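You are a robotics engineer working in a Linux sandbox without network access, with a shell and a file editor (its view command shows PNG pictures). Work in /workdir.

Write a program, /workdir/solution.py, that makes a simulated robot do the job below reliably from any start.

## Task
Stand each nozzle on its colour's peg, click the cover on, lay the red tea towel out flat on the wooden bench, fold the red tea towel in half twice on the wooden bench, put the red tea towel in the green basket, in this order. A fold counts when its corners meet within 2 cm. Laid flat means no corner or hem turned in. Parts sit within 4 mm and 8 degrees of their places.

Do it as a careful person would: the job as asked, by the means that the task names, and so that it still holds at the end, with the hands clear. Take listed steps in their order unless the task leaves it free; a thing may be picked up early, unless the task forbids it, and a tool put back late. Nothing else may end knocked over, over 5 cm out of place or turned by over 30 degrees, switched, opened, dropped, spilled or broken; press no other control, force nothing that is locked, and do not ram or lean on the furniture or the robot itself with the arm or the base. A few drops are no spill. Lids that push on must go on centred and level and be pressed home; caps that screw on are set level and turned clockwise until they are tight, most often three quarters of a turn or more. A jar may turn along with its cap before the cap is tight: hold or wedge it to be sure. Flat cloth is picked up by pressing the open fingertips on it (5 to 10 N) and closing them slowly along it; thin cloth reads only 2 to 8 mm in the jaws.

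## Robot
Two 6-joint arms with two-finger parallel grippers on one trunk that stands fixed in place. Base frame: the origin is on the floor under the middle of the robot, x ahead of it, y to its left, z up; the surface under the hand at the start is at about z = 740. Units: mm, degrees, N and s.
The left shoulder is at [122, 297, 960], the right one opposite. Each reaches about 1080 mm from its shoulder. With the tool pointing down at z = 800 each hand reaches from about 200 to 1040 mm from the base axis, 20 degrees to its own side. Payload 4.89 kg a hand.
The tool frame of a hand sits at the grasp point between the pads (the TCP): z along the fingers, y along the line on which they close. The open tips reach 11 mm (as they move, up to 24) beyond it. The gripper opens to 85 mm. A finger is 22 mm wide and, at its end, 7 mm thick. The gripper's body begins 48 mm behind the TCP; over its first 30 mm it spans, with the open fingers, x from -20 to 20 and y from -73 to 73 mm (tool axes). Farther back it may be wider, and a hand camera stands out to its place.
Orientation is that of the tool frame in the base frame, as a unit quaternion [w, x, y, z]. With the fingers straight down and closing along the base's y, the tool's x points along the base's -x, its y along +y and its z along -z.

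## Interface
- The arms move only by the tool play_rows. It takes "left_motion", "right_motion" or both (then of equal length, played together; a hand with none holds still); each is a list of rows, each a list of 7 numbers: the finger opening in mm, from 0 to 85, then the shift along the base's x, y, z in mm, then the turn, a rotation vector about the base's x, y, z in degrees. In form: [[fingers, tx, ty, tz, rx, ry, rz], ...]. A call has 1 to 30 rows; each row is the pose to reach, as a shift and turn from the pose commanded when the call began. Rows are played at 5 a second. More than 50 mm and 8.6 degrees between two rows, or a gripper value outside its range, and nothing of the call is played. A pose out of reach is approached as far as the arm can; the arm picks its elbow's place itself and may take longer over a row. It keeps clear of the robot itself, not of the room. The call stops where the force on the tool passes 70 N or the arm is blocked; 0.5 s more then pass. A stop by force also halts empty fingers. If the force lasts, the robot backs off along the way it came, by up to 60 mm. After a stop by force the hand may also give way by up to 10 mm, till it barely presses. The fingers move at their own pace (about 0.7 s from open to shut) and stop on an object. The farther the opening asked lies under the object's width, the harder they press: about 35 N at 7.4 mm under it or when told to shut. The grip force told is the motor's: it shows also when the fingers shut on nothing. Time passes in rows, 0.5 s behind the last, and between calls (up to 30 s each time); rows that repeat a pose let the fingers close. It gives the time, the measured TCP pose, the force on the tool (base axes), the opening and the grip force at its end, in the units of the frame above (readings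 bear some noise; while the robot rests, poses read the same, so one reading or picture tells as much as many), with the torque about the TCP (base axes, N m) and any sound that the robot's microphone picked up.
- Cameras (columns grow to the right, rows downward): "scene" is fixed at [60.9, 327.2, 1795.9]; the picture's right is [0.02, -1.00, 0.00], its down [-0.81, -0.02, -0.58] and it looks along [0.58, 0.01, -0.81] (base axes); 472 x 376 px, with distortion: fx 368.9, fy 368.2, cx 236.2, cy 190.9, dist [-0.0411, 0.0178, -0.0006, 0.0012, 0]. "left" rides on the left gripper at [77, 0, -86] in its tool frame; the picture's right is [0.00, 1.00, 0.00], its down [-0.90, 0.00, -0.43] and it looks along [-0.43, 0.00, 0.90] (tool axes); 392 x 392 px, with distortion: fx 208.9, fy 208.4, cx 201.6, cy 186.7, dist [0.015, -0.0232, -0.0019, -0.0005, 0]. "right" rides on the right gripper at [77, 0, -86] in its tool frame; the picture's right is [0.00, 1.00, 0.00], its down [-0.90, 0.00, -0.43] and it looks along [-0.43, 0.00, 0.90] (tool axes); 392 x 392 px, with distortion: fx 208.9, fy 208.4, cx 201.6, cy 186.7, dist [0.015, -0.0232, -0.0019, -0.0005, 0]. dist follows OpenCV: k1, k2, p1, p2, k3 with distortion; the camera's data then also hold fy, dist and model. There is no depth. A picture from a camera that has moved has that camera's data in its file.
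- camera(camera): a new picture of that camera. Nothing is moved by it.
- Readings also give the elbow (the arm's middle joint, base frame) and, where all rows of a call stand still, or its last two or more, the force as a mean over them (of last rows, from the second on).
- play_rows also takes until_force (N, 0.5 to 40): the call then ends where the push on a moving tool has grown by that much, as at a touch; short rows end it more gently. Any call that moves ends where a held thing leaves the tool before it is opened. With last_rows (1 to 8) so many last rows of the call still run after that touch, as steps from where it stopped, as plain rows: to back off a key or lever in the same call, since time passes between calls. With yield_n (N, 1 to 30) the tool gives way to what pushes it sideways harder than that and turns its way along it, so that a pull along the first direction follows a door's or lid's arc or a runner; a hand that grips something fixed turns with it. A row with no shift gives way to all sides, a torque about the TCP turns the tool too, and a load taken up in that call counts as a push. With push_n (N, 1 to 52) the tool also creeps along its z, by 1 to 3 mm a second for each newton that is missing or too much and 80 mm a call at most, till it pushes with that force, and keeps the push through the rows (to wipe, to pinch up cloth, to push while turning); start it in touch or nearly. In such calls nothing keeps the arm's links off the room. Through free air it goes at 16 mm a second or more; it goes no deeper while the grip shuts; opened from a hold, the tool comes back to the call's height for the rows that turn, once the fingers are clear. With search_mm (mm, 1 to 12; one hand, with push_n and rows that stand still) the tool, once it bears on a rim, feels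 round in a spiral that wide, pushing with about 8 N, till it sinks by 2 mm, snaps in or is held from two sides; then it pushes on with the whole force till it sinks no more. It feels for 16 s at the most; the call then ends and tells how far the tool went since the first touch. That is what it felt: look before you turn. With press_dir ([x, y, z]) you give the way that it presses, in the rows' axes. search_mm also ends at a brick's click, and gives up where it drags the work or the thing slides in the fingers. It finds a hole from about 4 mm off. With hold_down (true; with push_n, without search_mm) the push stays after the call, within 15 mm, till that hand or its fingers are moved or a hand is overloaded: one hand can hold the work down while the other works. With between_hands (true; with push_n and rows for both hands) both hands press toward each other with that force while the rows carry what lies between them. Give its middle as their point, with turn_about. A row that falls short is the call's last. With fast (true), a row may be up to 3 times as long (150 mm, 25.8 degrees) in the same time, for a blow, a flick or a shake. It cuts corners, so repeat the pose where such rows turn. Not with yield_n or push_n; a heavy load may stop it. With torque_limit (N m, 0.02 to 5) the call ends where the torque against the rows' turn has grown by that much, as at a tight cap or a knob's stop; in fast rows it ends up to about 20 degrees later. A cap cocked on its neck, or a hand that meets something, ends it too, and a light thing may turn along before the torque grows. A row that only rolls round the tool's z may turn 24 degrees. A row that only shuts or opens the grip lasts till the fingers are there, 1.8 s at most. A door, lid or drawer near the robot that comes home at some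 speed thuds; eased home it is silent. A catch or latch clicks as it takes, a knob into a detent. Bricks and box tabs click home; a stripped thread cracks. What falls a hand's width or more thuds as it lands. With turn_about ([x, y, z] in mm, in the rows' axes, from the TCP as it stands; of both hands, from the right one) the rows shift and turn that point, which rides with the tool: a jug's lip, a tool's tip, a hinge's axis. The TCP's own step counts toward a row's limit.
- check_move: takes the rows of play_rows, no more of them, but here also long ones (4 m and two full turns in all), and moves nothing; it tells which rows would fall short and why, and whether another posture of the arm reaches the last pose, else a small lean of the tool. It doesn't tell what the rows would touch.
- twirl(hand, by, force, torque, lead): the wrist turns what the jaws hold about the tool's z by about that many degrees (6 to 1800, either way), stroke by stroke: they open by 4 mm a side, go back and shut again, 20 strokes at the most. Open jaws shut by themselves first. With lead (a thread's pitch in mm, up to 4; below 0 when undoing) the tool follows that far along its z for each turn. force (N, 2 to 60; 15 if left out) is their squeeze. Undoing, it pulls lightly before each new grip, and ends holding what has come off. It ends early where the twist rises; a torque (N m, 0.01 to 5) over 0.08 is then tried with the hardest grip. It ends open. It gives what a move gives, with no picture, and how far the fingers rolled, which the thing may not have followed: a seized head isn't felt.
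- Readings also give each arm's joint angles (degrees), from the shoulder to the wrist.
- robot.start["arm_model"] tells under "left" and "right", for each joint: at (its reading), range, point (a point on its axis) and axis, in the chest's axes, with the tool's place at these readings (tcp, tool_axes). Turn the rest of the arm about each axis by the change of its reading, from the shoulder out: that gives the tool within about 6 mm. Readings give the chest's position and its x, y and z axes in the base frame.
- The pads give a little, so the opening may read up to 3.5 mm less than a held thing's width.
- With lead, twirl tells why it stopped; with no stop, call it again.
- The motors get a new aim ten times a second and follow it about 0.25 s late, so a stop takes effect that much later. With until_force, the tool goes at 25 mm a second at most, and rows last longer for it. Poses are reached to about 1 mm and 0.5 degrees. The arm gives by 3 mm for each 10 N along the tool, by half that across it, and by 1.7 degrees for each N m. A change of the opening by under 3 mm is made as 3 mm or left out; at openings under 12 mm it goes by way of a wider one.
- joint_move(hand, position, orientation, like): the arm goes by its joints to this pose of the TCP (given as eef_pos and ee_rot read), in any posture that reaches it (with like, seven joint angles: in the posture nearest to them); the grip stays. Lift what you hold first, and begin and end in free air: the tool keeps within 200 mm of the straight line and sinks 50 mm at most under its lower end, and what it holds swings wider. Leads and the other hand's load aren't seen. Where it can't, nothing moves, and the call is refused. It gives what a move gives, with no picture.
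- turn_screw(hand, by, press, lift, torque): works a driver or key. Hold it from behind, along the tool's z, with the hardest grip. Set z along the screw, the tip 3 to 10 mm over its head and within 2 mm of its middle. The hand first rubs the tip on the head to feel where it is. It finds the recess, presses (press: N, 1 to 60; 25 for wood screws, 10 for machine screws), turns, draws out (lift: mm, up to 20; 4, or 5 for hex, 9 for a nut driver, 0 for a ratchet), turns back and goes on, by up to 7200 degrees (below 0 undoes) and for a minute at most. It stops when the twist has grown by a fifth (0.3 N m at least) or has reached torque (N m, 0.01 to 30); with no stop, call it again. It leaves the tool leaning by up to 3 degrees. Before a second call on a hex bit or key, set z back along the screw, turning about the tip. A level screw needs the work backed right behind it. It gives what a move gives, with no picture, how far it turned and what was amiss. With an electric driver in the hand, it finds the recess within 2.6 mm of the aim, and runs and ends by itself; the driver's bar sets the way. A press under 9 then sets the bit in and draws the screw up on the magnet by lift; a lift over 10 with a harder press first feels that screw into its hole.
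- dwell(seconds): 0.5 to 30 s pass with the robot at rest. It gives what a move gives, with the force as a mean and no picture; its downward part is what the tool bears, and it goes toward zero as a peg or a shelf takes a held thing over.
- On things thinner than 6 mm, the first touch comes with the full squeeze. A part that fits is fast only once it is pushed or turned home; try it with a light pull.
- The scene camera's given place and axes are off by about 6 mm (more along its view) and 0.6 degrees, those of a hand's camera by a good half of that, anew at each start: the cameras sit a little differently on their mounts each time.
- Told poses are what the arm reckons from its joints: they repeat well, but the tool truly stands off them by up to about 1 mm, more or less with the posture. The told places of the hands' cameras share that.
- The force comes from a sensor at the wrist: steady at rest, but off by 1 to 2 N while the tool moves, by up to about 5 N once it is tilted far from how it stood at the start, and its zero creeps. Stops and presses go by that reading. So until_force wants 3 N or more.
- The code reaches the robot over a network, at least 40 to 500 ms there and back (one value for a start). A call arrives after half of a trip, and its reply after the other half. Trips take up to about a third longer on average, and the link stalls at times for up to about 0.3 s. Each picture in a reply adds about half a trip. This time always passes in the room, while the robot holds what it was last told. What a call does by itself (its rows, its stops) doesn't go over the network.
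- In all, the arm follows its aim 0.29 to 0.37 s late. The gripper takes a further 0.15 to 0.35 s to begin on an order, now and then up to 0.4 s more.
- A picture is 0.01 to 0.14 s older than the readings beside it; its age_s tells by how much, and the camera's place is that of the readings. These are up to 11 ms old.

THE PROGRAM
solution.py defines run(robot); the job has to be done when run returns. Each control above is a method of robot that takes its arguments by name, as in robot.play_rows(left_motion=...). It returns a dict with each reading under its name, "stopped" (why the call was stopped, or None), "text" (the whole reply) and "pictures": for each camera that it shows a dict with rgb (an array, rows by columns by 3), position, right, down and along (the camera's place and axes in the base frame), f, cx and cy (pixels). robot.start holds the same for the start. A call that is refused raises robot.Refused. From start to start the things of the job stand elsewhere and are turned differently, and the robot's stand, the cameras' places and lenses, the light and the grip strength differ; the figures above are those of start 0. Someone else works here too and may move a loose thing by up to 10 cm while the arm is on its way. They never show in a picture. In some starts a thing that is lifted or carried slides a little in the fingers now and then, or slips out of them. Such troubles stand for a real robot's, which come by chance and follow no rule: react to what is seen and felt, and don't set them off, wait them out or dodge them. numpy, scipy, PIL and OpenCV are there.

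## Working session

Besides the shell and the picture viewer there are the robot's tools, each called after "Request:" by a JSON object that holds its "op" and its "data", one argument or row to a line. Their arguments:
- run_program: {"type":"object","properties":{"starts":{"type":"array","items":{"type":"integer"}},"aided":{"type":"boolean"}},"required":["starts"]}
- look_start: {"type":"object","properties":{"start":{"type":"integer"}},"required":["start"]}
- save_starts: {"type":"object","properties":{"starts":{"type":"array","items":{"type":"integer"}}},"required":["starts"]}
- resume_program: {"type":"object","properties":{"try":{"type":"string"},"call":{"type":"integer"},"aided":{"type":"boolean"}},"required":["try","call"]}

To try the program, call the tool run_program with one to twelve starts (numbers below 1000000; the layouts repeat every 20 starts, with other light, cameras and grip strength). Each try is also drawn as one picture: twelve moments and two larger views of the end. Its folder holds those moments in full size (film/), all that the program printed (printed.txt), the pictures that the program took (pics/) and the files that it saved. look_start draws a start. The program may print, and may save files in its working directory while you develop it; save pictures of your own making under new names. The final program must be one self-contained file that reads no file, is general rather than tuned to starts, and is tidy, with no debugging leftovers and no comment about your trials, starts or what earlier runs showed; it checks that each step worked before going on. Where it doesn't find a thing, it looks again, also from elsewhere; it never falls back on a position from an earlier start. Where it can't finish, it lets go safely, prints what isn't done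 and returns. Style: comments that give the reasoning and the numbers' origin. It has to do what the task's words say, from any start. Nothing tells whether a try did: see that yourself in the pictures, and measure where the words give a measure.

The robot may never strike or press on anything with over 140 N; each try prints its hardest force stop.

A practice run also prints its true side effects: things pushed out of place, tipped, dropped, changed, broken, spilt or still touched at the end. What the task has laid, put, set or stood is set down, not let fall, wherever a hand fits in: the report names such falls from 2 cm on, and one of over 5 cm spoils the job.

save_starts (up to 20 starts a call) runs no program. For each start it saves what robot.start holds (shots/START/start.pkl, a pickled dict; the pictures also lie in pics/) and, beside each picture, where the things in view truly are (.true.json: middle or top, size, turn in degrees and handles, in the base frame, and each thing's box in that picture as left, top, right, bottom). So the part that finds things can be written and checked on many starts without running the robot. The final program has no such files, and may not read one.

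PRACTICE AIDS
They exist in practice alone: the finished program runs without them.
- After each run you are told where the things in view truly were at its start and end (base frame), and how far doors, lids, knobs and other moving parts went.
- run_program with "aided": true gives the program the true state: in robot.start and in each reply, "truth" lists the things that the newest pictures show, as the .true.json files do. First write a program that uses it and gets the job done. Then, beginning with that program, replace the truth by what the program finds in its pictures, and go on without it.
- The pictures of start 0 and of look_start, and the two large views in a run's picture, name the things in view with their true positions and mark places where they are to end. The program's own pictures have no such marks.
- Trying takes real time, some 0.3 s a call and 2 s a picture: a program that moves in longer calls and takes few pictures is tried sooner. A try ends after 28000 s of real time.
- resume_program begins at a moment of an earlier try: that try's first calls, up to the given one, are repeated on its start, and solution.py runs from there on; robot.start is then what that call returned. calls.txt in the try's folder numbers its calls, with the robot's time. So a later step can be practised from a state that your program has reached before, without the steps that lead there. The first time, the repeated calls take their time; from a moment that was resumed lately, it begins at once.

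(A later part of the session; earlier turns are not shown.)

```bash
cd /workdir; wc -l src/*.py dev/hook.py; cat dev/mk.sh; cat src/p0_head.py
```

```text
  238 src/p0_head.py
  413 src/p1_case.py
  218 src/p2_see.py
  301 src/p3_towel.py
  202 src/p4_fold.py
  123 src/p5_basket.py
   46 src/p6_run.py
   89 dev/hook.py
 1630 total
cd /workdir; cat src/p*.py dev/hook.py ${1:+dev/$1.py} > solution.py; python3 -m py_compile solution.py
"""Stand six nozzles on their pegs, click the cover on, spread a tea towel, fold it twice, put it in its basket.

Units are mm, degrees and N in the robot's base frame.  The left hand does all the work, as the right one does not
reach the free part of the bench.  Every place comes from the left hand's camera; the constants below are sizes of
the robot and of the parts.
"""
import itertools

import cv2
import numpy as np
from scipy import ndimage
from scipy.optimize import least_squares
from scipy.spatial.transform import Rotation

BENCH = 740.0            # height of the work top, from the robot's description
SHOULDER = 960.0         # height of the shoulders
CAMERA_AHEAD = 77.0      # the hand camera stands this far out along the tool's x
UP = np.array([0.0, 0.0, 1.0])


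class Failed(Exception):
    """A step of the job could not be done."""


# ---------------------------------------------------------------------------------------------------- geometry

def unit(vector):
    vector = np.asarray(vector, float)
    return vector / max(np.linalg.norm(vector), 1e-9)


def distance(p, q):
    return np.linalg.norm(np.asarray(p, float) - q, axis=-1)


def heading(vector):
    return float(np.degrees(np.arctan2(vector[1], vector[0])))


def direction(degrees):
    return np.stack([np.cos(np.radians(degrees)), np.sin(np.radians(degrees))], axis=-1)


def left_of(vector):
    return np.array([-vector[1], vector[0]])


def wrap(degrees, period=360.0):
    return (degrees + period / 2) % period - period / 2


def at(xy, z):
    """Points of the plane lifted to the height z."""
    xy = np.asarray(xy, float)
    return np.concatenate([xy, np.full(xy.shape[:-1] + (1,), float(z))], axis=-1)


def circle(xy, z, radius, count=36):
    return at(np.asarray(xy) + radius * direction(np.arange(count) * 360 / count), z)


def turned(axis, degrees):
    return Rotation.from_rotvec(unit(axis) * degrees, degrees=True).as_matrix()


def downward(yaw, lean=0.0):
    """Fingers down, closing across the heading `yaw`, with the camera behind; `lean` tips them along it."""
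    return turned(UP, yaw) @ turned([0, 1, 0], -lean) @ np.diag([-1.0, 1.0, -1.0])


def sideways(yaw, pitch, skew=0.0, roll=0.0):
    """A hand whose jaws lie in the plane of a cloth that runs away along `yaw` and `pitch` degrees downward.

    `skew` turns the fingers to the left within that plane.  The camera is on the right, or with a roll of -180
    on the left.
    """
    across = at(direction(yaw + 90), 0)
    return turned(across, pitch) @ turned(UP, skew) @ turned(across, -90) @ downward(yaw + 90) @ turned(UP, roll)


def tip_reach(gap):
    """How far the fingertips lie beyond the TCP: they swing on 57 mm links, from 11 mm open to 24 mm shut."""
    return np.sqrt(57.0 ** 2 - (gap / 2 - 6) ** 2) - 33.0


# --------------------------------------------------------------------------------------------------------- arm

class Arm:
    """One arm, moved by absolute poses."""

    def __init__(self, robot, hand):
        self.robot, self.hand = robot, hand
        self.axis = np.array(robot.start["arm_model"][hand]["point"][0][:2])
        self.mount = np.zeros(6)      # shift and turn of the camera off its told place, in its own axes
        self.asked_gap = 85.0
        self._read(robot.start)

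    def _read(self, reply):
        self.reply = reply
        self.position = np.array(reply[self.hand + "_eef_pos"], float)
        w, x, y, z = reply[self.hand + "_ee_rot"]
        self.axes = Rotation.from_quat([x, y, z, w]).as_matrix()
        self.force = np.array(reply[self.hand + "_force"], float)
        self.gap = reply[self.hand + "_finger_gap"]
        # Rows count from the commanded pose, which under load lies beyond the measured one by the arm's give:
        # 0.3 mm/N along the tool and half that across.  Readings under 2.5 N may be the sensor's drift.
        self.commanded = self.position.copy()
        if np.linalg.norm(self.force) > 2.5:
            self.commanded -= self.axes @ (self.axes.T @ self.force * [0.15, 0.15, 0.3])

    def _motion(self, poses):
        return {self.hand + "_motion": [[float(gap), *map(float, position - self.commanded),
                                         *map(float, Rotation.from_matrix(axes @ self.axes.T).as_rotvec(degrees=True))]
                                        for gap, position, axes in poses]}

    def can_go(self, *waypoints):
        """Whether the robot finds these poses within its reach and clear of its own body."""
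        reply = self.robot.check_move(**self._motion([(self.asked_gap, *pose) for pose in waypoints]))
        return "fall short" not in reply["text"]

    def play(self, poses, **options):
        """Play (gap, position, axes) rows.  Returns why the call was stopped, or None."""
        for first in range(0, len(poses), 30):
            part = poses[first:first + 30]
            self._read(self.robot.play_rows(**self._motion(part), **options))
            self.asked_gap = part[-1][0]
            if self.reply["stopped"]:
                return self.reply["stopped"]
        return None

    def move(self, *waypoints, gap=None, step=45.0, rest=1, **options):
        """Go through (position, axes) waypoints on straight lines; axes of None keep the orientation."""
        gap = self.asked_gap if gap is None else gap
        position, axes, poses = self.commanded, self.axes, []
        for goal, goal_axes in waypoints:
            goal, goal_axes = np.asarray(goal, float), axes if goal_axes is None else goal_axes
            turn = Rotation.from_matrix(goal_axes @ axes.T).as_rotvec(degrees=True)
            # A row may take 50 mm and 8.6 degrees.
            count = max(1, int(np.ceil(max(distance(goal, position) / step, np.linalg.norm(turn) / 7.5))))
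            poses += [(gap, position + (goal - position) * share,
                       Rotation.from_rotvec(turn * share, degrees=True).as_matrix() @ axes)
                      for share in np.arange(1, count + 1) / count]
            position, axes = goal, goal_axes
        return self.play(poses + [(gap, position, axes)] * rest, **options)

    def go(self, *waypoints, **options):
        """Move through free air.  Returns False if what the hand held has slipped out, which ends the move."""
        stopped = self.move(*waypoints, **options)
        if stopped and "left the tool" not in stopped:
            raise Failed(f"the arm was stopped on its way ({stopped})")
        if not stopped and distance(self.position, waypoints[-1][0]) > 20:
            raise Failed("a place was out of the arm's reach")
        return not stopped

    def travel(self, goal, axes, height, gap=None):
        """Rise to `height`, cross over and come down on the goal."""
        start, goal = self.commanded, np.asarray(goal, float)
        route = [(at(start[:2], height), None)] if start[2] < height - 3 else []
        # The wrist cannot turn through the heading that points back at the arm's base, so a long turn is split.
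        before = wrap(heading(self.axes[:, 1]) - 90 - self.outward(start))
        after = wrap(heading(axes[:, 1]) - 90 - self.outward(goal))
        over = at(goal[:2], max(height, goal[2]))
        if abs(after - before) > 140:
            middle = (at(start[:2], max(height, start[2])) + over) / 2
            route.append((middle, downward(self.outward(middle) + (before + after) / 2)))
        route.append((over, axes))
        if goal[2] < height - 0.5:
            route.append((goal, axes))
        if not self.go(*route, gap=gap):
            self.go(*route[-2:], gap=gap)

    def grip(self, gap):
        """Set the fingers and return the opening they come to."""
        self.play([(gap, self.commanded, self.axes)] * 3)
        return self.gap

    def outward(self, xy):
        """Heading of the arm's plane when the hand is at xy; the wrist stands 133 mm to the side of that plane."""
        offset = np.asarray(xy)[:2] - self.axis
        return heading(offset) + np.degrees(np.arcsin(min(133 / np.linalg.norm(offset), 1)))

    def reaches(self, position, axes):
        """Whether the pose can be reached with the elbow still a little bent; the lengths are the arm model's."""
        wrist = position - 242 * axes[:, 2] - at(self.axis, SHOULDER)
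        ahead = at(direction(self.outward(wrist[:2] + self.axis)), 0)
        forearm_end = wrist - 100 * unit(np.cross(axes[:, 2], np.cross(UP, ahead)))
        return np.hypot(forearm_end @ ahead, forearm_end[2]) < 810

    def easy_yaw(self, xy, yaw):
        """Of the two headings that close the fingers on the same line, the one nearer the wrist's middle."""
        return self.outward(xy) + wrap(yaw - self.outward(xy), 180)

    def look(self):
        return View(self.robot.camera(camera=self.hand)["pictures"][self.hand], self.mount)

    def look_down_on(self, xy, z, yaw=None, gap=None, height=860.0):
        """Take a picture with the camera straight above xy and the TCP at the height z."""
        yaw = self.outward(xy) if yaw is None else yaw
        self.travel(at(xy + CAMERA_AHEAD * direction(yaw), z), downward(yaw), min(height, z), gap)
        return self.look()


# ------------------------------------------------------------------------------------------------------ camera

class View:
    """A picture of a hand camera, with the camera's place corrected by `mount`."""

    def __init__(self, picture, mount):
        self.picture, self.rgb = picture, picture["rgb"]
        told = np.array([picture["right"], picture["down"], picture["along"]], float)
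        self.axes = Rotation.from_rotvec(mount[3:], degrees=True).as_matrix() @ told
        self.position = np.array(picture["position"], float) + mount[:3] @ told
        self.lens = np.array([[picture["f"], 0, picture["cx"]], [0, picture["fy"], picture["cy"]], [0, 0, 1]])
        self.distortion = np.array(picture["dist"], float)

    def pixels(self, points):
        local = (np.asarray(points, float) - self.position) @ self.axes.T
        depth = np.maximum(local[..., 2], 1.0)
        x, y = local[..., 0] / depth, local[..., 1] / depth
        k1, k2, p1, p2, k3 = self.distortion
        r2 = np.minimum(x * x + y * y, 2.2)    # beyond the picture's corners the polynomial would fold back
        radial = 1 + r2 * (k1 + r2 * (k2 + r2 * k3))
        u = x * radial + 2 * p1 * x * y + p2 * (r2 + 2 * x * x)
        v = y * radial + 2 * p2 * x * y + p1 * (r2 + 2 * y * y)
        return np.stack([u, v], axis=-1) * self.lens.diagonal()[:2] + self.lens[:2, 2]

    def on_plane(self, pixel, z):
        x, y = cv2.undistortPoints(np.array([[pixel]], float), self.lens, self.distortion).ravel()
        ray = np.array([x, y, 1.0]) @ self.axes
        return (self.position + ray * (z - self.position[2]) / min(ray[2], -0.05))[:2]

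    def sample(self, image, points):
        """Values of an image of this view at a grid of points in the room."""
        where = self.pixels(points).astype(np.float32)
        return cv2.remap(image, where[..., 0], where[..., 1], cv2.INTER_LINEAR)

    def hsv(self):
        return cv2.cvtColor(cv2.GaussianBlur(self.rgb.astype(np.float32) / 255, (0, 0), 0.8), cv2.COLOR_RGB2HSV)
```

```bash
cd /workdir; cat src/p4_fold.py
```

```text
# ------------------------------------------------------------------------------------------------------ folding
#
# One hand cannot hold a whole hem straight, but it can hold half of one.  So the front hem is doubled first; hung from
# there the towel falls into its first fold, and the same hold then carries that end over for the second.

HOLD = 49.0       # a doubled hem is held this far from its corners: farther and they splay, nearer and the crease flops
STRIP, PACK = np.array([WIDTH / 2, LENGTH]), np.array([WIDTH / 2, LENGTH / 2])


def fold_path(start, goal, top, end):
    """Spots, heights and shares of the way for carrying an edge over: up a quarter ellipse and straight down.

    A rounder descent would peel up too much cloth, and the slack would spring forward when it is let go.
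    """
    shares = np.linspace(0, 1, 13)[1:]
    ahead = np.where(shares < 0.5, (1 - np.cos(np.pi * shares)) / 2, shares)
    heights = np.where(shares < 0.5, top * np.sin(np.pi * shares), np.interp(shares, [0.5, 1], [top, end]))
    return list(zip(start + np.outer(ahead, goal - start), heights, shares))


def hanging_tilt(size, hold=HOLD):
    """Cloth held off its middle hangs with its centre under the fingers, turned by this angle."""
    return heading([size[1] / 2 - OVERHANG, size[0] / 2 - hold])


def front_corners(towel):
    """The flat towel's front corners, told from its sides and rear hem, since they sag where they overhang."""
    sides = [towel.side(sign, 40, 160) for sign in (-1, 1)]
    fronts = towel.corners[:1:-1, 1] - (LENGTH + 1) * towel.lengthwise[1]
    return np.array([foot + inward * front / inward[1] for (foot, inward), front in zip(sides, fronts)])


def far_corner_out(bench, towel):
    """Slide the towel until its far front corner stands out over the edge.  Returns the front corners.

    The near corner stays on the edge, since turning the other one over will drag it some 8 mm out.
    """
    for _ in range(7):
        front, rear = front_corners(towel), towel.corners[2:]
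        slant, lag = 13 - (front[0, 1] - front[1, 1]), front[1, 1] + 16
        trace("front", front.ravel())
        if abs(slant) > 5:
            shift = np.array([slant, max(6, 4 - lag)])
            bench.draw_side(rear, rear + shift + np.outer([-1, 1], [0, slant / 2]))
        elif lag < -2.5:
            bench.draw_side(rear, rear + [0, 8 - lag])
        elif lag > 2.5:
            bench.draw_side(front, front - [0, lag + 2])
        else:
            break
        towel = bench.towel()
    return front_corners(towel)


def corner_seen(bench, view, sign):
    """The near (-1) or far (1) front corner in a view from the front.

    Seen 60 degrees from above, an overhanging hem seems to stand out as far as it would if it did not droop.
    """
    outline = Towel(Plan(view, bench.zone), least=0.02).outline
    outline = outline[outline[:, 1] < 14]
    if len(outline) < 30:
        raise Failed("the towel's hem was not found")
    tip = outline[np.argmax(outline @ [sign, -1.5])]
    offsets = (outline - tip) * [-sign, 1]
    side = outline[(abs(offsets[:, 0]) < 7) & (abs(offsets[:, 1] - 9) < 5), 0]
    hem = outline[(abs(offsets[:, 0] - 13) < 8) & (abs(offsets[:, 1]) < 8), 1]
    return np.array([np.median(side) if len(side) else tip[0], np.median(hem) if len(hem) else tip[1]])


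def turn_corner_over(bench, front):
    """Take the far front corner and turn it over, like a page, onto the near one."""
    arm, tips = bench.arm, bench.tips
    view = arm.look_down_on(bench.zone.to_base(front[1] - [40, 80]), BENCH + 75, bench.zone.along, 60, CLEAR + 60)
    far = corner_seen(bench, view, 1)
    trace("far", far, front[1])
    far[1] = (far[1] + 2 * front[1, 1]) / 3
    arm.go((arm.commanded + 90 * UP, None), rest=0)
    skew = bench.easy_skew(front[0, 0], 8)
    start = bench.take_hem(far[0] - 20, roll=-180)
    if start is None:
        return False
    rel(bench, 'far')
    mirrored = (start - far) * [-1, 1] + [-3, 0.5]
    # The turn drags the near corner some 18 mm ahead of it and 8 mm outward, so the hand stops short and looks.
    goal = front[0] + mirrored + [2, 2]
    held = arm.go(*[tips(spot, height, np.interp(share, [0.7, 1], [LEVEL, 45]), skew * share, roll=-180 * (1 - share))
                    for spot, height, share in fold_path(start, goal, 105, 35)], step=25, rest=2)
    for _ in range(4):
        corner = corner_seen(bench, arm.look(), -1)
        lag, goal = corner + mirrored - goal, corner + mirrored
        trace("hover", corner, lag)
        if np.hypot(*lag) < 5:
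            break
        held &= arm.go(tips(goal, 33, 45, skew), step=10, rest=2)
    held &= arm.go(tips(goal, 15, 20, skew), step=10)
    trace("turned", skew, mirrored, corner, held, arm.gap)
    snap('turned'); spread_now(bench.zone, 'held')
    bench.let_go(16)
    return held


def doubled_hem(bench):
    """Slide the half-turned towel until its hem stands out as it should.  Returns the place to hold and its direction.

    The front corners droop, so they are told from the near side and the rear hem, which still lie flat.
    """
    for count in range(5):
        towel = bench.towel()
        foot, inward = towel.side(-1, 90, 370)
        sideward = -left_of(inward)
        across, reach = (towel.outline - foot) @ sideward, (towel.outline - foot) @ inward
        rear = foot + inward * (np.median(reach[(abs(across - 40) < 25) & (reach > 300)]) - 1.5)
        hold = rear - LENGTH * inward + (across[reach < 40].min() + 1 + HOLD) * sideward
        lag = hold[1] + 17
        trace("cone", rear, inward * 57.3, hold, across[reach < 40].min())
        if count == 4 or -4 < lag < 3.5:
            break
        if lag > 0:
            spot = hold + 50 * inward + 10 * sideward
            bench.slide(spot, spot - (lag + 3) * inward, sideward, gap=50)
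        else:
            spot = rear - 70 * inward + 60 * sideward
            bench.slide(spot, spot + (2 - lag) * inward, sideward, gap=50)
    # The side is bowed a little, so it leans 3 degrees when the hem is square.
    return hold, direction(heading(inward) + 3)


def hang_and_draw_in(bench, start, skew, askew, end):
    """Let the towel hang from the doubled hem, then draw it in over the edge, which sweeps both layers straight."""
    tips, lane, tilt = bench.tips, end[0], hanging_tilt(STRIP)
    # The hand stays flatter than the rising cloth, or the upper corner would be pulled back over the fingers.
    lift = [tips(start + [0, 8], 30, LEVEL, 0, skew), tips(start + [0, 33], 100, LEVEL, 0, askew)]
    lift += [tips((lane, inward), height, pitch, 0, askew)
             for inward, height, pitch in [(60, 280, 30), (40, LENGTH + 24, 55), (-50, LENGTH + 24, 90)]]
    draw = [tips((lane, inward), 40, 90, 0, askew) for inward in (-50, 20)]
    draw += [bench.steep((lane, inward), height, tilt) for inward, height in [(100, 30), (end[1] - 30, 30), (end[1], 12)]]
    held = bench.arm.go(*lift, step=25, rest=3)
    rel(bench, 'hang')
    held = held and bench.arm.go(*draw, step=20, rest=5)
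    rel(bench, 'drawn')
    return held


def carry_over(bench, start, depth):
    """Carry the strip's held end in an arch onto its free end, which the camera measures from the top."""
    arm, tilt = bench.arm, hanging_tilt(STRIP)
    goal = start - (LENGTH - 2 * depth) * direction(90 - tilt)
    rise = fold_path(start, goal, 165, 0)[:6]
    held = arm.go(*[bench.steep(spot, 12 + height, tilt) for spot, height, _ in rise], step=25, rest=2)
    strip = Towel(Plan(arm.look(), bench.zone))
    foot, inward = strip.side(-1, 45, 150)
    lying = strip.outline[strip.outline[:, 1] < 100]
    across, reach = (lying - foot) @ -left_of(inward), (lying - foot) @ inward
    width, end = np.median(across[across > 100]), np.median(reach[(abs(across - HOLD) < 25) & (reach < 80)])
    trace("free end", foot, inward * 57.3, width, end)
    # The top layers creep some 4 mm inward when they are let go, and 6 mm more when the towel is laid in the basket.
    goal = foot + inward * (end + depth - 7) - left_of(inward) * (width / 2 - 71 + HOLD)
    fall = fold_path(start, goal + 15 * inward, 177, 22)[6:] + [(goal, 17, 1)]
    held &= arm.go(*[bench.tips(spot, height, np.interp(share, [0.5, 0.95], [90, 25]), 90 - heading(inward))
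                     for spot, height, share in fall], step=25, rest=2)
    trace("goal", goal); rel(bench, 'down')
    bench.let_go(12)
    return held


def fold_once_through(bench, towel):
    """Make both folds in the flat towel."""
    for _ in range(3):
        if turn_corner_over(bench, far_corner_out(bench, bench.draw_in(towel, 0))):
            break
        towel = lay_flat(bench)
    else:
        raise Failed("the towel's corner could not be turned over")
    for _ in range(3):
        hold, inward = doubled_hem(bench)
        along, square = hold[0] - hold[1] * inward[0], 90 - heading(inward)
        skew = bench.easy_skew(along, square)
        start = bench.take_hem(along, skew, scoop=True)
        if start is not None:
            break
    else:
        raise Failed("the doubled hem could not be taken")
    rel(bench, 'held')
    depth = start[1] - hold[1]
    trace("hem skew", skew, square, depth)
    end = np.array([bench.zone.tray + 125, LENGTH - depth + 5])
    if not (hang_and_draw_in(bench, start, skew, skew - square, end) and carry_over(bench, end, depth)):
        raise Failed("the towel slipped out while it was being folded")


def is_folded(pack):
    """A corner that misses the others by 20 mm makes the outline about 12 mm longer or 8 mm wider."""
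    trace("pack", pack.length, pack.width); spread_now(pack.zone, 'folded')
    return abs(pack.length - 222) < 12 and abs(pack.width - 149) < 8


def fold_twice(bench, towel):
    fold_once_through(bench, towel)
    return is_folded(bench.towel())
```

```bash
cd /workdir; cat src/p3_towel.py
```

```text
# ----------------------------------------------------------------------------------------- handling the towel

OVERHANG = 19.0       # a hem this far over the bench's edge only sags; from 28 mm on it hangs down
PINCH_GAP = 40.0
TIP_ROOM = 2.0        # kept between the fingertips and the edge
LEVEL = 15.0          # pitch of a hand that takes a hem from the front
CLOTH_GAP = 0.8       # empty jaws read 0, one layer from 1.2 mm
TRAY_ROOM = 30.0      # kept free between towel and tray, since the first fold pushes the towel that far


class Bench:
    """The arm at work on the free stretch of bench between the tray and the basket.  Places are in the zone's axes."""

    def __init__(self, arm, case):
        self.arm = arm
        self.zone = self.find_edge(case.centre)
        self.case = self.zone.to_local(case.centre)
        self.basket_shift = 0.0       # how far the hand has slid the basket along the edge

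    # Looking

    def find_edge(self, case):
        """Find the towel, and from it the bench's edge and the tray's side.  Returns axes with their origin there."""
        arm = self.arm
        for place in sorted(search_places(arm), key=lambda xy: -distance(xy, arm.axis)):
            try:
                towel = Towel(self.plan_from(Zone.seen_from(place, arm.outward(place))))
                centre = towel.zone.to_base(towel.centre)
                # The edge lies somewhere between the robot and the towel.
                zones = [Zone.seen_from(centre - back * unit(centre - arm.axis), arm.outward(centre)) for back in (170, 260)]
                plans = [Plan(self.plan_from(zone).view, zones[0]) for zone in zones]
                point, inward = front_edge(plans, centre, case, arm.axis)
                zone = Zone(point, inward)
                zone = Zone(zone.to_base([zone.to_local(case)[0] + 235, 0]), inward)
                plan = self.plan_from(zone)
                zone = Zone(*refine_edge(plan, zone.origin, inward))
                return Zone(zone.origin, zone.inward, tray_side(plan, plan.zone.to_local(case)))
            except Failed:
                continue
        raise Failed("the towel and the bench's edge were not found")

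    def plan_from(self, zone):
        view = self.arm.look_down_on(zone.to_base(zone.LOOKOUT), OVERVIEW, zone.along, gap=85, height=OVERVIEW)
        return Plan(view, zone)

    def towel(self):
        view = self.arm.look_down_on(self.zone.to_base(Zone.LOOKOUT), OVERVIEW, self.zone.along, 85, CLEAR + 60)
        return Towel(Plan(view, self.zone))

    def basket(self):
        """The basket lies beyond the arm's reach with the fingers down, so the camera is tipped toward it."""
        for stand in ([50, 210], [90, 130], [20, 290]):
            self.arm.travel(at(self.zone.to_base(stand), OVERVIEW), downward(self.zone.along, 22), CLEAR + 60, gap=85)
            try:
                return Basket(self.arm.look(), self.zone)
            except Failed:
                continue
        raise Failed("the basket was not found")

    def make_room(self):
        """Slide the basket aside if the flat towel needs the room, and centre the axes on the towel's place."""
        basket = self.basket()
        middle = self.zone.tray + TRAY_ROOM + WIDTH / 2
        for _ in range(3):
            push = middle + WIDTH / 2 + 12 - basket.near
            trace("room", self.zone.tray, basket.near, push)
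            if push < 5:
                break
            basket = self.shift_basket(basket, push)
        self.zone = Zone(self.zone.to_base([middle, 0]), self.zone.inward, self.zone.tray - middle)
        self.case -= [middle, 0]

    def shift_basket(self, basket, by):
        """Slide the empty basket along the edge with the fingertips pressed on its floor.  Returns it as it then stands."""
        spot = basket.centre - 55 * basket.crosswise - 30 * basket.lengthwise
        self.slide(spot, spot + [by, 0], basket.crosswise, force=10, height=14)
        moved = self.basket()
        self.basket_shift += moved.centre[0] - basket.centre[0]
        return moved

    def push_basket(self, basket, by):
        """Push the basket away from outside, with both open fingers against its near wall."""
        wall = basket.centre - BASKET_SIZE[0] / 2 * basket.crosswise
        axes = downward(*self.upright([wall + [by, 0]], basket.crosswise))
        self.arm.travel(*self.touching(wall - [25, 0], 15, axes, 85), CLEAR + 20, 85)
        self.arm.move(self.touching(wall + [by - 5, 0], 15, axes, 85), step=5, until_force=15)
        self.arm.go((self.arm.commanded - 60 * axes[:, 2], None), rest=0)
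        self.basket_shift += self.basket().centre[0] - basket.centre[0]

    # Working from above

    def upright(self, spots, facing, either=True):
        """Heading and lean for a hand that faces this way of the zone (or the opposite) and reaches all the spots."""
        arm, places = self.arm, self.zone.to_base(spots)
        farthest = places[np.argmax(distance(places, arm.axis))]
        yaw, outward = arm.easy_yaw(farthest, heading(facing @ self.zone.axes)), arm.outward(farthest)
        # The arm reaches 900 mm with the fingers down, and some 100 mm more with them leaning outward.
        lean = np.interp(distance(farthest, arm.axis), [880, 925, 970, 1010], [0, 12, 24, 35])
        if lean:
            # Both tips touch only if the hand leans along its own heading, which must then be near the arm's.
            off = np.clip(yaw - outward, lean - 60, 60 - lean)
            return outward + off, min(lean / np.cos(np.radians(off)), 38)
        # The camera hangs barely higher than the cover's knob.
        cameras = places - CAMERA_AHEAD * direction(yaw)
        if distance(self.zone.to_local(cameras), self.case).min() < 60:
            yaw = outward + np.clip(wrap(yaw + 180 - outward), -150, 150)
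        return yaw, 0.0

    def touching(self, spot, height, axes, gap=0.0):
        """The pose in which the lowest edge of the fingertips (22 mm wide) is this high over the spot."""
        tips = at(self.zone.to_base(spot), BENCH + height + 11 * abs(axes[2, 0]))
        return tips - tip_reach(gap) * axes[:, 2], axes

    def press(self, rows, force):
        """Play rows while pressing down.  What the sensor reads in free air, most of all with a leaning hand, is added."""
        self.arm.play(rows, push_n=float(force + np.clip(self.arm.force[2], -2, 5)), press_dir=[0, 0, -1])

    def slide(self, spot, goal, facing, turn=0.0, gap=85.0, force=5, height=7):
        """Press the fingertips on a spot and slide it to the goal; the cloth holds to them and slips on the wood.

        `turn` counts from the zone's first axis toward its second.
        """
        arm, spot, goal = self.arm, np.asarray(spot, float), np.asarray(goal, float)
        yaw, lean = self.upright([spot, goal], facing)
        if abs(turn) > 90:
            yaw = arm.outward(self.zone.to_base(spot)) + wrap(yaw - turn / 2 - arm.outward(self.zone.to_base(spot)), 180) + turn / 2
        arm.travel(*self.touching(spot, height, downward(yaw, lean), gap), CLEAR + 20, gap)
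        count = int(np.clip(max(distance(spot, goal) / 10, abs(turn) / 7) + 1, 2, 26))
        shares = [0] * 3 + list(np.linspace(0, 1, count + 1))
        rows = [(gap, *self.touching(spot + (goal - spot) * share, height, downward(yaw - turn * share, lean), gap))
                for share in shares]
        zero = arm.force[2]
        self.press(rows, force)
        trace("slide", spot, goal, turn, lean, arm.reply["stopped"], zero, arm.force, arm.position - rows[-1][1])
        arm.go((arm.commanded + 45 * UP, None), rest=0)

    def spot_toward(self, towel, way, gap, facing):
        """The spot farthest along `way` at which both fingertips land on the towel, on the bench and off the case."""
        spots = self.zone.points(towel.plan.cloth)[::3]
        tips = spots[:, None] + np.outer([-1, 1], left_of(facing)) * (gap / 2 + 4)
        good = (towel.inside(tips).min(axis=1) > 6) & (towel.inside(spots) > 11) & (tips[..., 1].min(axis=1) > 12)
        good &= (distance(spots, self.case) > 115) & (distance(self.zone.to_base(spots), self.arm.axis) < 1010)
        if not good.any():
            raise Failed("the towel lies out of reach")
        return spots[good][np.argmax(spots[good] @ way)]

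    def pull(self, spot, goal, facing, lift=15):
        """Pinch the cloth up at a spot and draw it low over the bench to the goal.  Returns whether it came along."""
        arm = self.arm
        axes = downward(*self.upright([spot], facing))
        arm.travel(*self.touching(spot, 8, axes, PINCH_GAP), CLEAR + 20, PINCH_GAP)
        gaps = [PINCH_GAP] * 4 + list(np.arange(PINCH_GAP - 7, 4, -7)) + [0] * 3
        self.press([(gap, arm.commanded, axes) for gap in gaps], 7)
        arm.go(self.touching(spot, lift, axes), rest=0)
        held = arm.gap > CLOTH_GAP
        if held:
            axes = downward(*self.upright([goal], direction(self.zone.along - (heading(axes[:, 1]) - 90))))
            held = arm.go(self.touching(goal, lift, axes), self.touching(goal, 5, axes), step=25, rest=0)
        trace("pull", spot, goal, held, arm.gap)
        here, axes = arm.commanded, arm.axes
        arm.play([(PINCH_GAP - 8, here + rise * UP, axes) for rise in (0, 0, 0, 0, 15, 40, 80)])
        return held

    def draw_side(self, start, goal):
        """Slide the side that runs anticlockwise from one corner to the next onto a new place, leading the rest."""
        def spot(ends):
            return ends.mean(axis=0) + 45 * left_of(unit(ends[1] - ends[0]))
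        turn = wrap(heading(goal[1] - goal[0]) - heading(start[1] - start[0]))
        self.slide(spot(start), spot(goal), left_of(unit(start[1] - start[0])), np.clip(turn, -30, 30))

    def draw_in(self, towel, middle):
        """Bring a towel wholly onto the bench, led by its rear hem, since cloth cannot be pushed far."""
        for _ in range(3):
            if towel.corners[:2, 1].min() > 0:
                break
            half = distance(*towel.corners[2:]) / 2
            rear = towel.corners[2:, 1].mean() - towel.corners[:2, 1].min() + 22
            self.draw_side(towel.corners[2:], np.array([[middle + half, rear], [middle - half, rear]]))
            towel = self.towel()
        return towel

    # Working from the front

    def tips(self, spot, height, pitch, yaw=0.0, skew=0.0, roll=0.0):
        """The pose with the shut fingertips this high over a spot, pointing inward and `pitch` degrees down."""
        axes = sideways(self.zone.inward + yaw, pitch, skew, roll)
        return at(self.zone.to_base(spot), BENCH + height) - tip_reach(0) * axes[:, 2], axes

    def steep(self, spot, height, yaw):
        """The same with the fingers as near upright as the arm's reach allows."""
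        poses = [self.tips(spot, height, pitch, yaw) for pitch in range(90, 59, -3)]
        return next((pose for pose in poses if self.arm.reaches(*pose)), poses[-1])

    def way_to_front(self, along, roll=0.0):
        """From above to a level hand in front of the bench; the wrist rolls on the way."""
        return [self.tips((along, -60), 200, 90), self.tips((along, -60), 140, 55, roll=roll / 2),
                self.tips((along, -70), 60, LEVEL, roll=roll)]

    def easy_skew(self, along, skew):
        """The skew nearest to the wanted one at which the wrist keeps 15 mm to spare from the robot's body."""
        for skew in np.arange(skew, -20, -4):
            if self.arm.can_go(*self.way_to_front(along), *[self.tips((along - 15, b), 0, LEVEL, 0, skew) for b in (-60, 10)]):
                break
        return skew

    def take_hem(self, along, skew=0.0, roll=0.0, scoop=False):
        """Take the overhanging hem by its faces, with the fingertips just off the edge.

        Returns where the tips are.  If they shut on nothing the hand goes back up and None is returned.
        """
        arm, spot = self.arm, np.array([along, -TIP_ROOM - 11 * abs(np.sin(np.radians(skew)))])
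        arm.go(*self.way_to_front(along, roll), gap=60, rest=0)
        arm.go(*[self.tips(spot - [0, back], 0, LEVEL, 0, skew, roll) for back in (65, 0)], step=20)
        if scoop:
            # The lower finger first lifts the droop out of the hem, or its corner would snap downward in the grip.
            rows = [(45, 0), (40, 0), (40, 0)] + [(40, rise) for rise in (6, 12, 18, 24, 24)]
            rows += [(gap, 8 + max(gap / 2 - 4, 0)) for gap in (34, 28, 22, 16, 10, 0, 0, 0)]
        else:
            rows = [(gap, 0) for gap in (45, 30, 20, 10, 0, 0, 0)]
        arm.play([(gap, *self.tips(spot, height, LEVEL, 0, skew, roll)) for gap, height in rows])
        trace("hem", along, arm.gap, arm.force)
        if arm.gap > CLOTH_GAP:
            return spot
        self.let_go(40, roll)
        return None

    def let_go(self, gap=14.0, roll=0.0):
        """Open a little, draw the fingers straight back off the hem and return to the upright hand."""
        arm = self.arm
        arm.grip(gap)
        back = arm.commanded - 50 * unit(arm.axes[:, 2] * [1, 1, 0]) + 3 * UP
        arm.go((back, None), step=15, rest=0)
        arm.go(*self.way_to_front(self.zone.to_local(back)[0], roll)[::-1], rest=0)


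# ----------------------------------------------------------------------------------------------- laying it flat

FLAT = [0, LENGTH / 2 + 12] + CORNERS * [WIDTH / 2, LENGTH / 2]      # where the corners are to lie


def worst_corner(towel):
    """How far a corner lies from that of the whole rectangle."""
    whole = towel.centre + CORNERS * [WIDTH / 2, LENGTH / 2] @ np.array([towel.crosswise, towel.lengthwise])
    return distance(towel.corners, whole).max()


def missing(towel):
    """By how much the shortest hem falls short.  Even a narrow hem that is rolled under takes 10 mm off its neighbour."""
    return (np.tile([WIDTH, LENGTH], 2) - distance(towel.corners, np.roll(towel.corners, -1, axis=0))).max()


def is_flat(towel):
    trace("flat?", towel.share * 100, worst_corner(towel), missing(towel))
    return towel.share > 0.975 and worst_corner(towel) < 15 and missing(towel) < 7 and towel.corners[:, 1].min() > -3


def spread(bench, towel, overhangs):
    """Pull each corner outward.  The front ones go over the edge, where what is tucked under falls open."""
    for index, signs in enumerate(CORNERS):
        goal = FLAT[index] - 19 * signs - [0, overhangs[index] + 31 if index < 2 else 32]
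        way = unit(signs)
        if index < 2:
            # A pinch can miss, so it is tried with the fingers closing along the diagonal and along each hem.
            for facing in (way, np.array([0.0, 1.0]), np.array([1.0, 0.0])):
                held = bench.pull(bench.spot_toward(towel, way, PINCH_GAP, facing), goal, facing)
                towel = bench.towel()
                if held:
                    break
        elif distance(*towel.corners[2:]) < WIDTH - 10:
            bench.slide(bench.spot_toward(towel, way, 0, way), goal, direction(60), gap=0)
            towel = bench.towel()
    return towel


def smooth(bench, towel):
    """Draw out the side that lags most behind its place.  Sliding frees the wrinkles that friction holds."""
    sides = [[index, (index + 1) % 4] for index in range(4)]
    lags = [(towel.corners[side] - FLAT[side]).mean(axis=0) @ left_of(unit(FLAT[side[1]] - FLAT[side[0]]))
            for side in sides]
    side = sides[np.argmax(lags)]
    trace("lags", np.array(lags))
    bench.draw_side(towel.corners[side], FLAT[side] - 6 * left_of(unit(FLAT[side[1]] - FLAT[side[0]])))
    return bench.towel()


def lay_flat(bench):
    """Pull the corners out and smooth the towel, until the whole rectangle shows."""
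    towel = bench.towel()
    for attempt in range(5):
        if attempt or towel.share < 0.9:
            towel = spread(bench, towel, (70, 70) if attempt else (25, 65))
        for count in range(7):
            if is_flat(towel):
                return towel
            # Sliding does not bring out a corner that is turned in; another round over the edge does.
            if towel.share < 0.7 or count > 1 and worst_corner(towel) > 24:
                break
            towel = smooth(bench, towel)
    raise Failed("the towel could not be laid flat")
```

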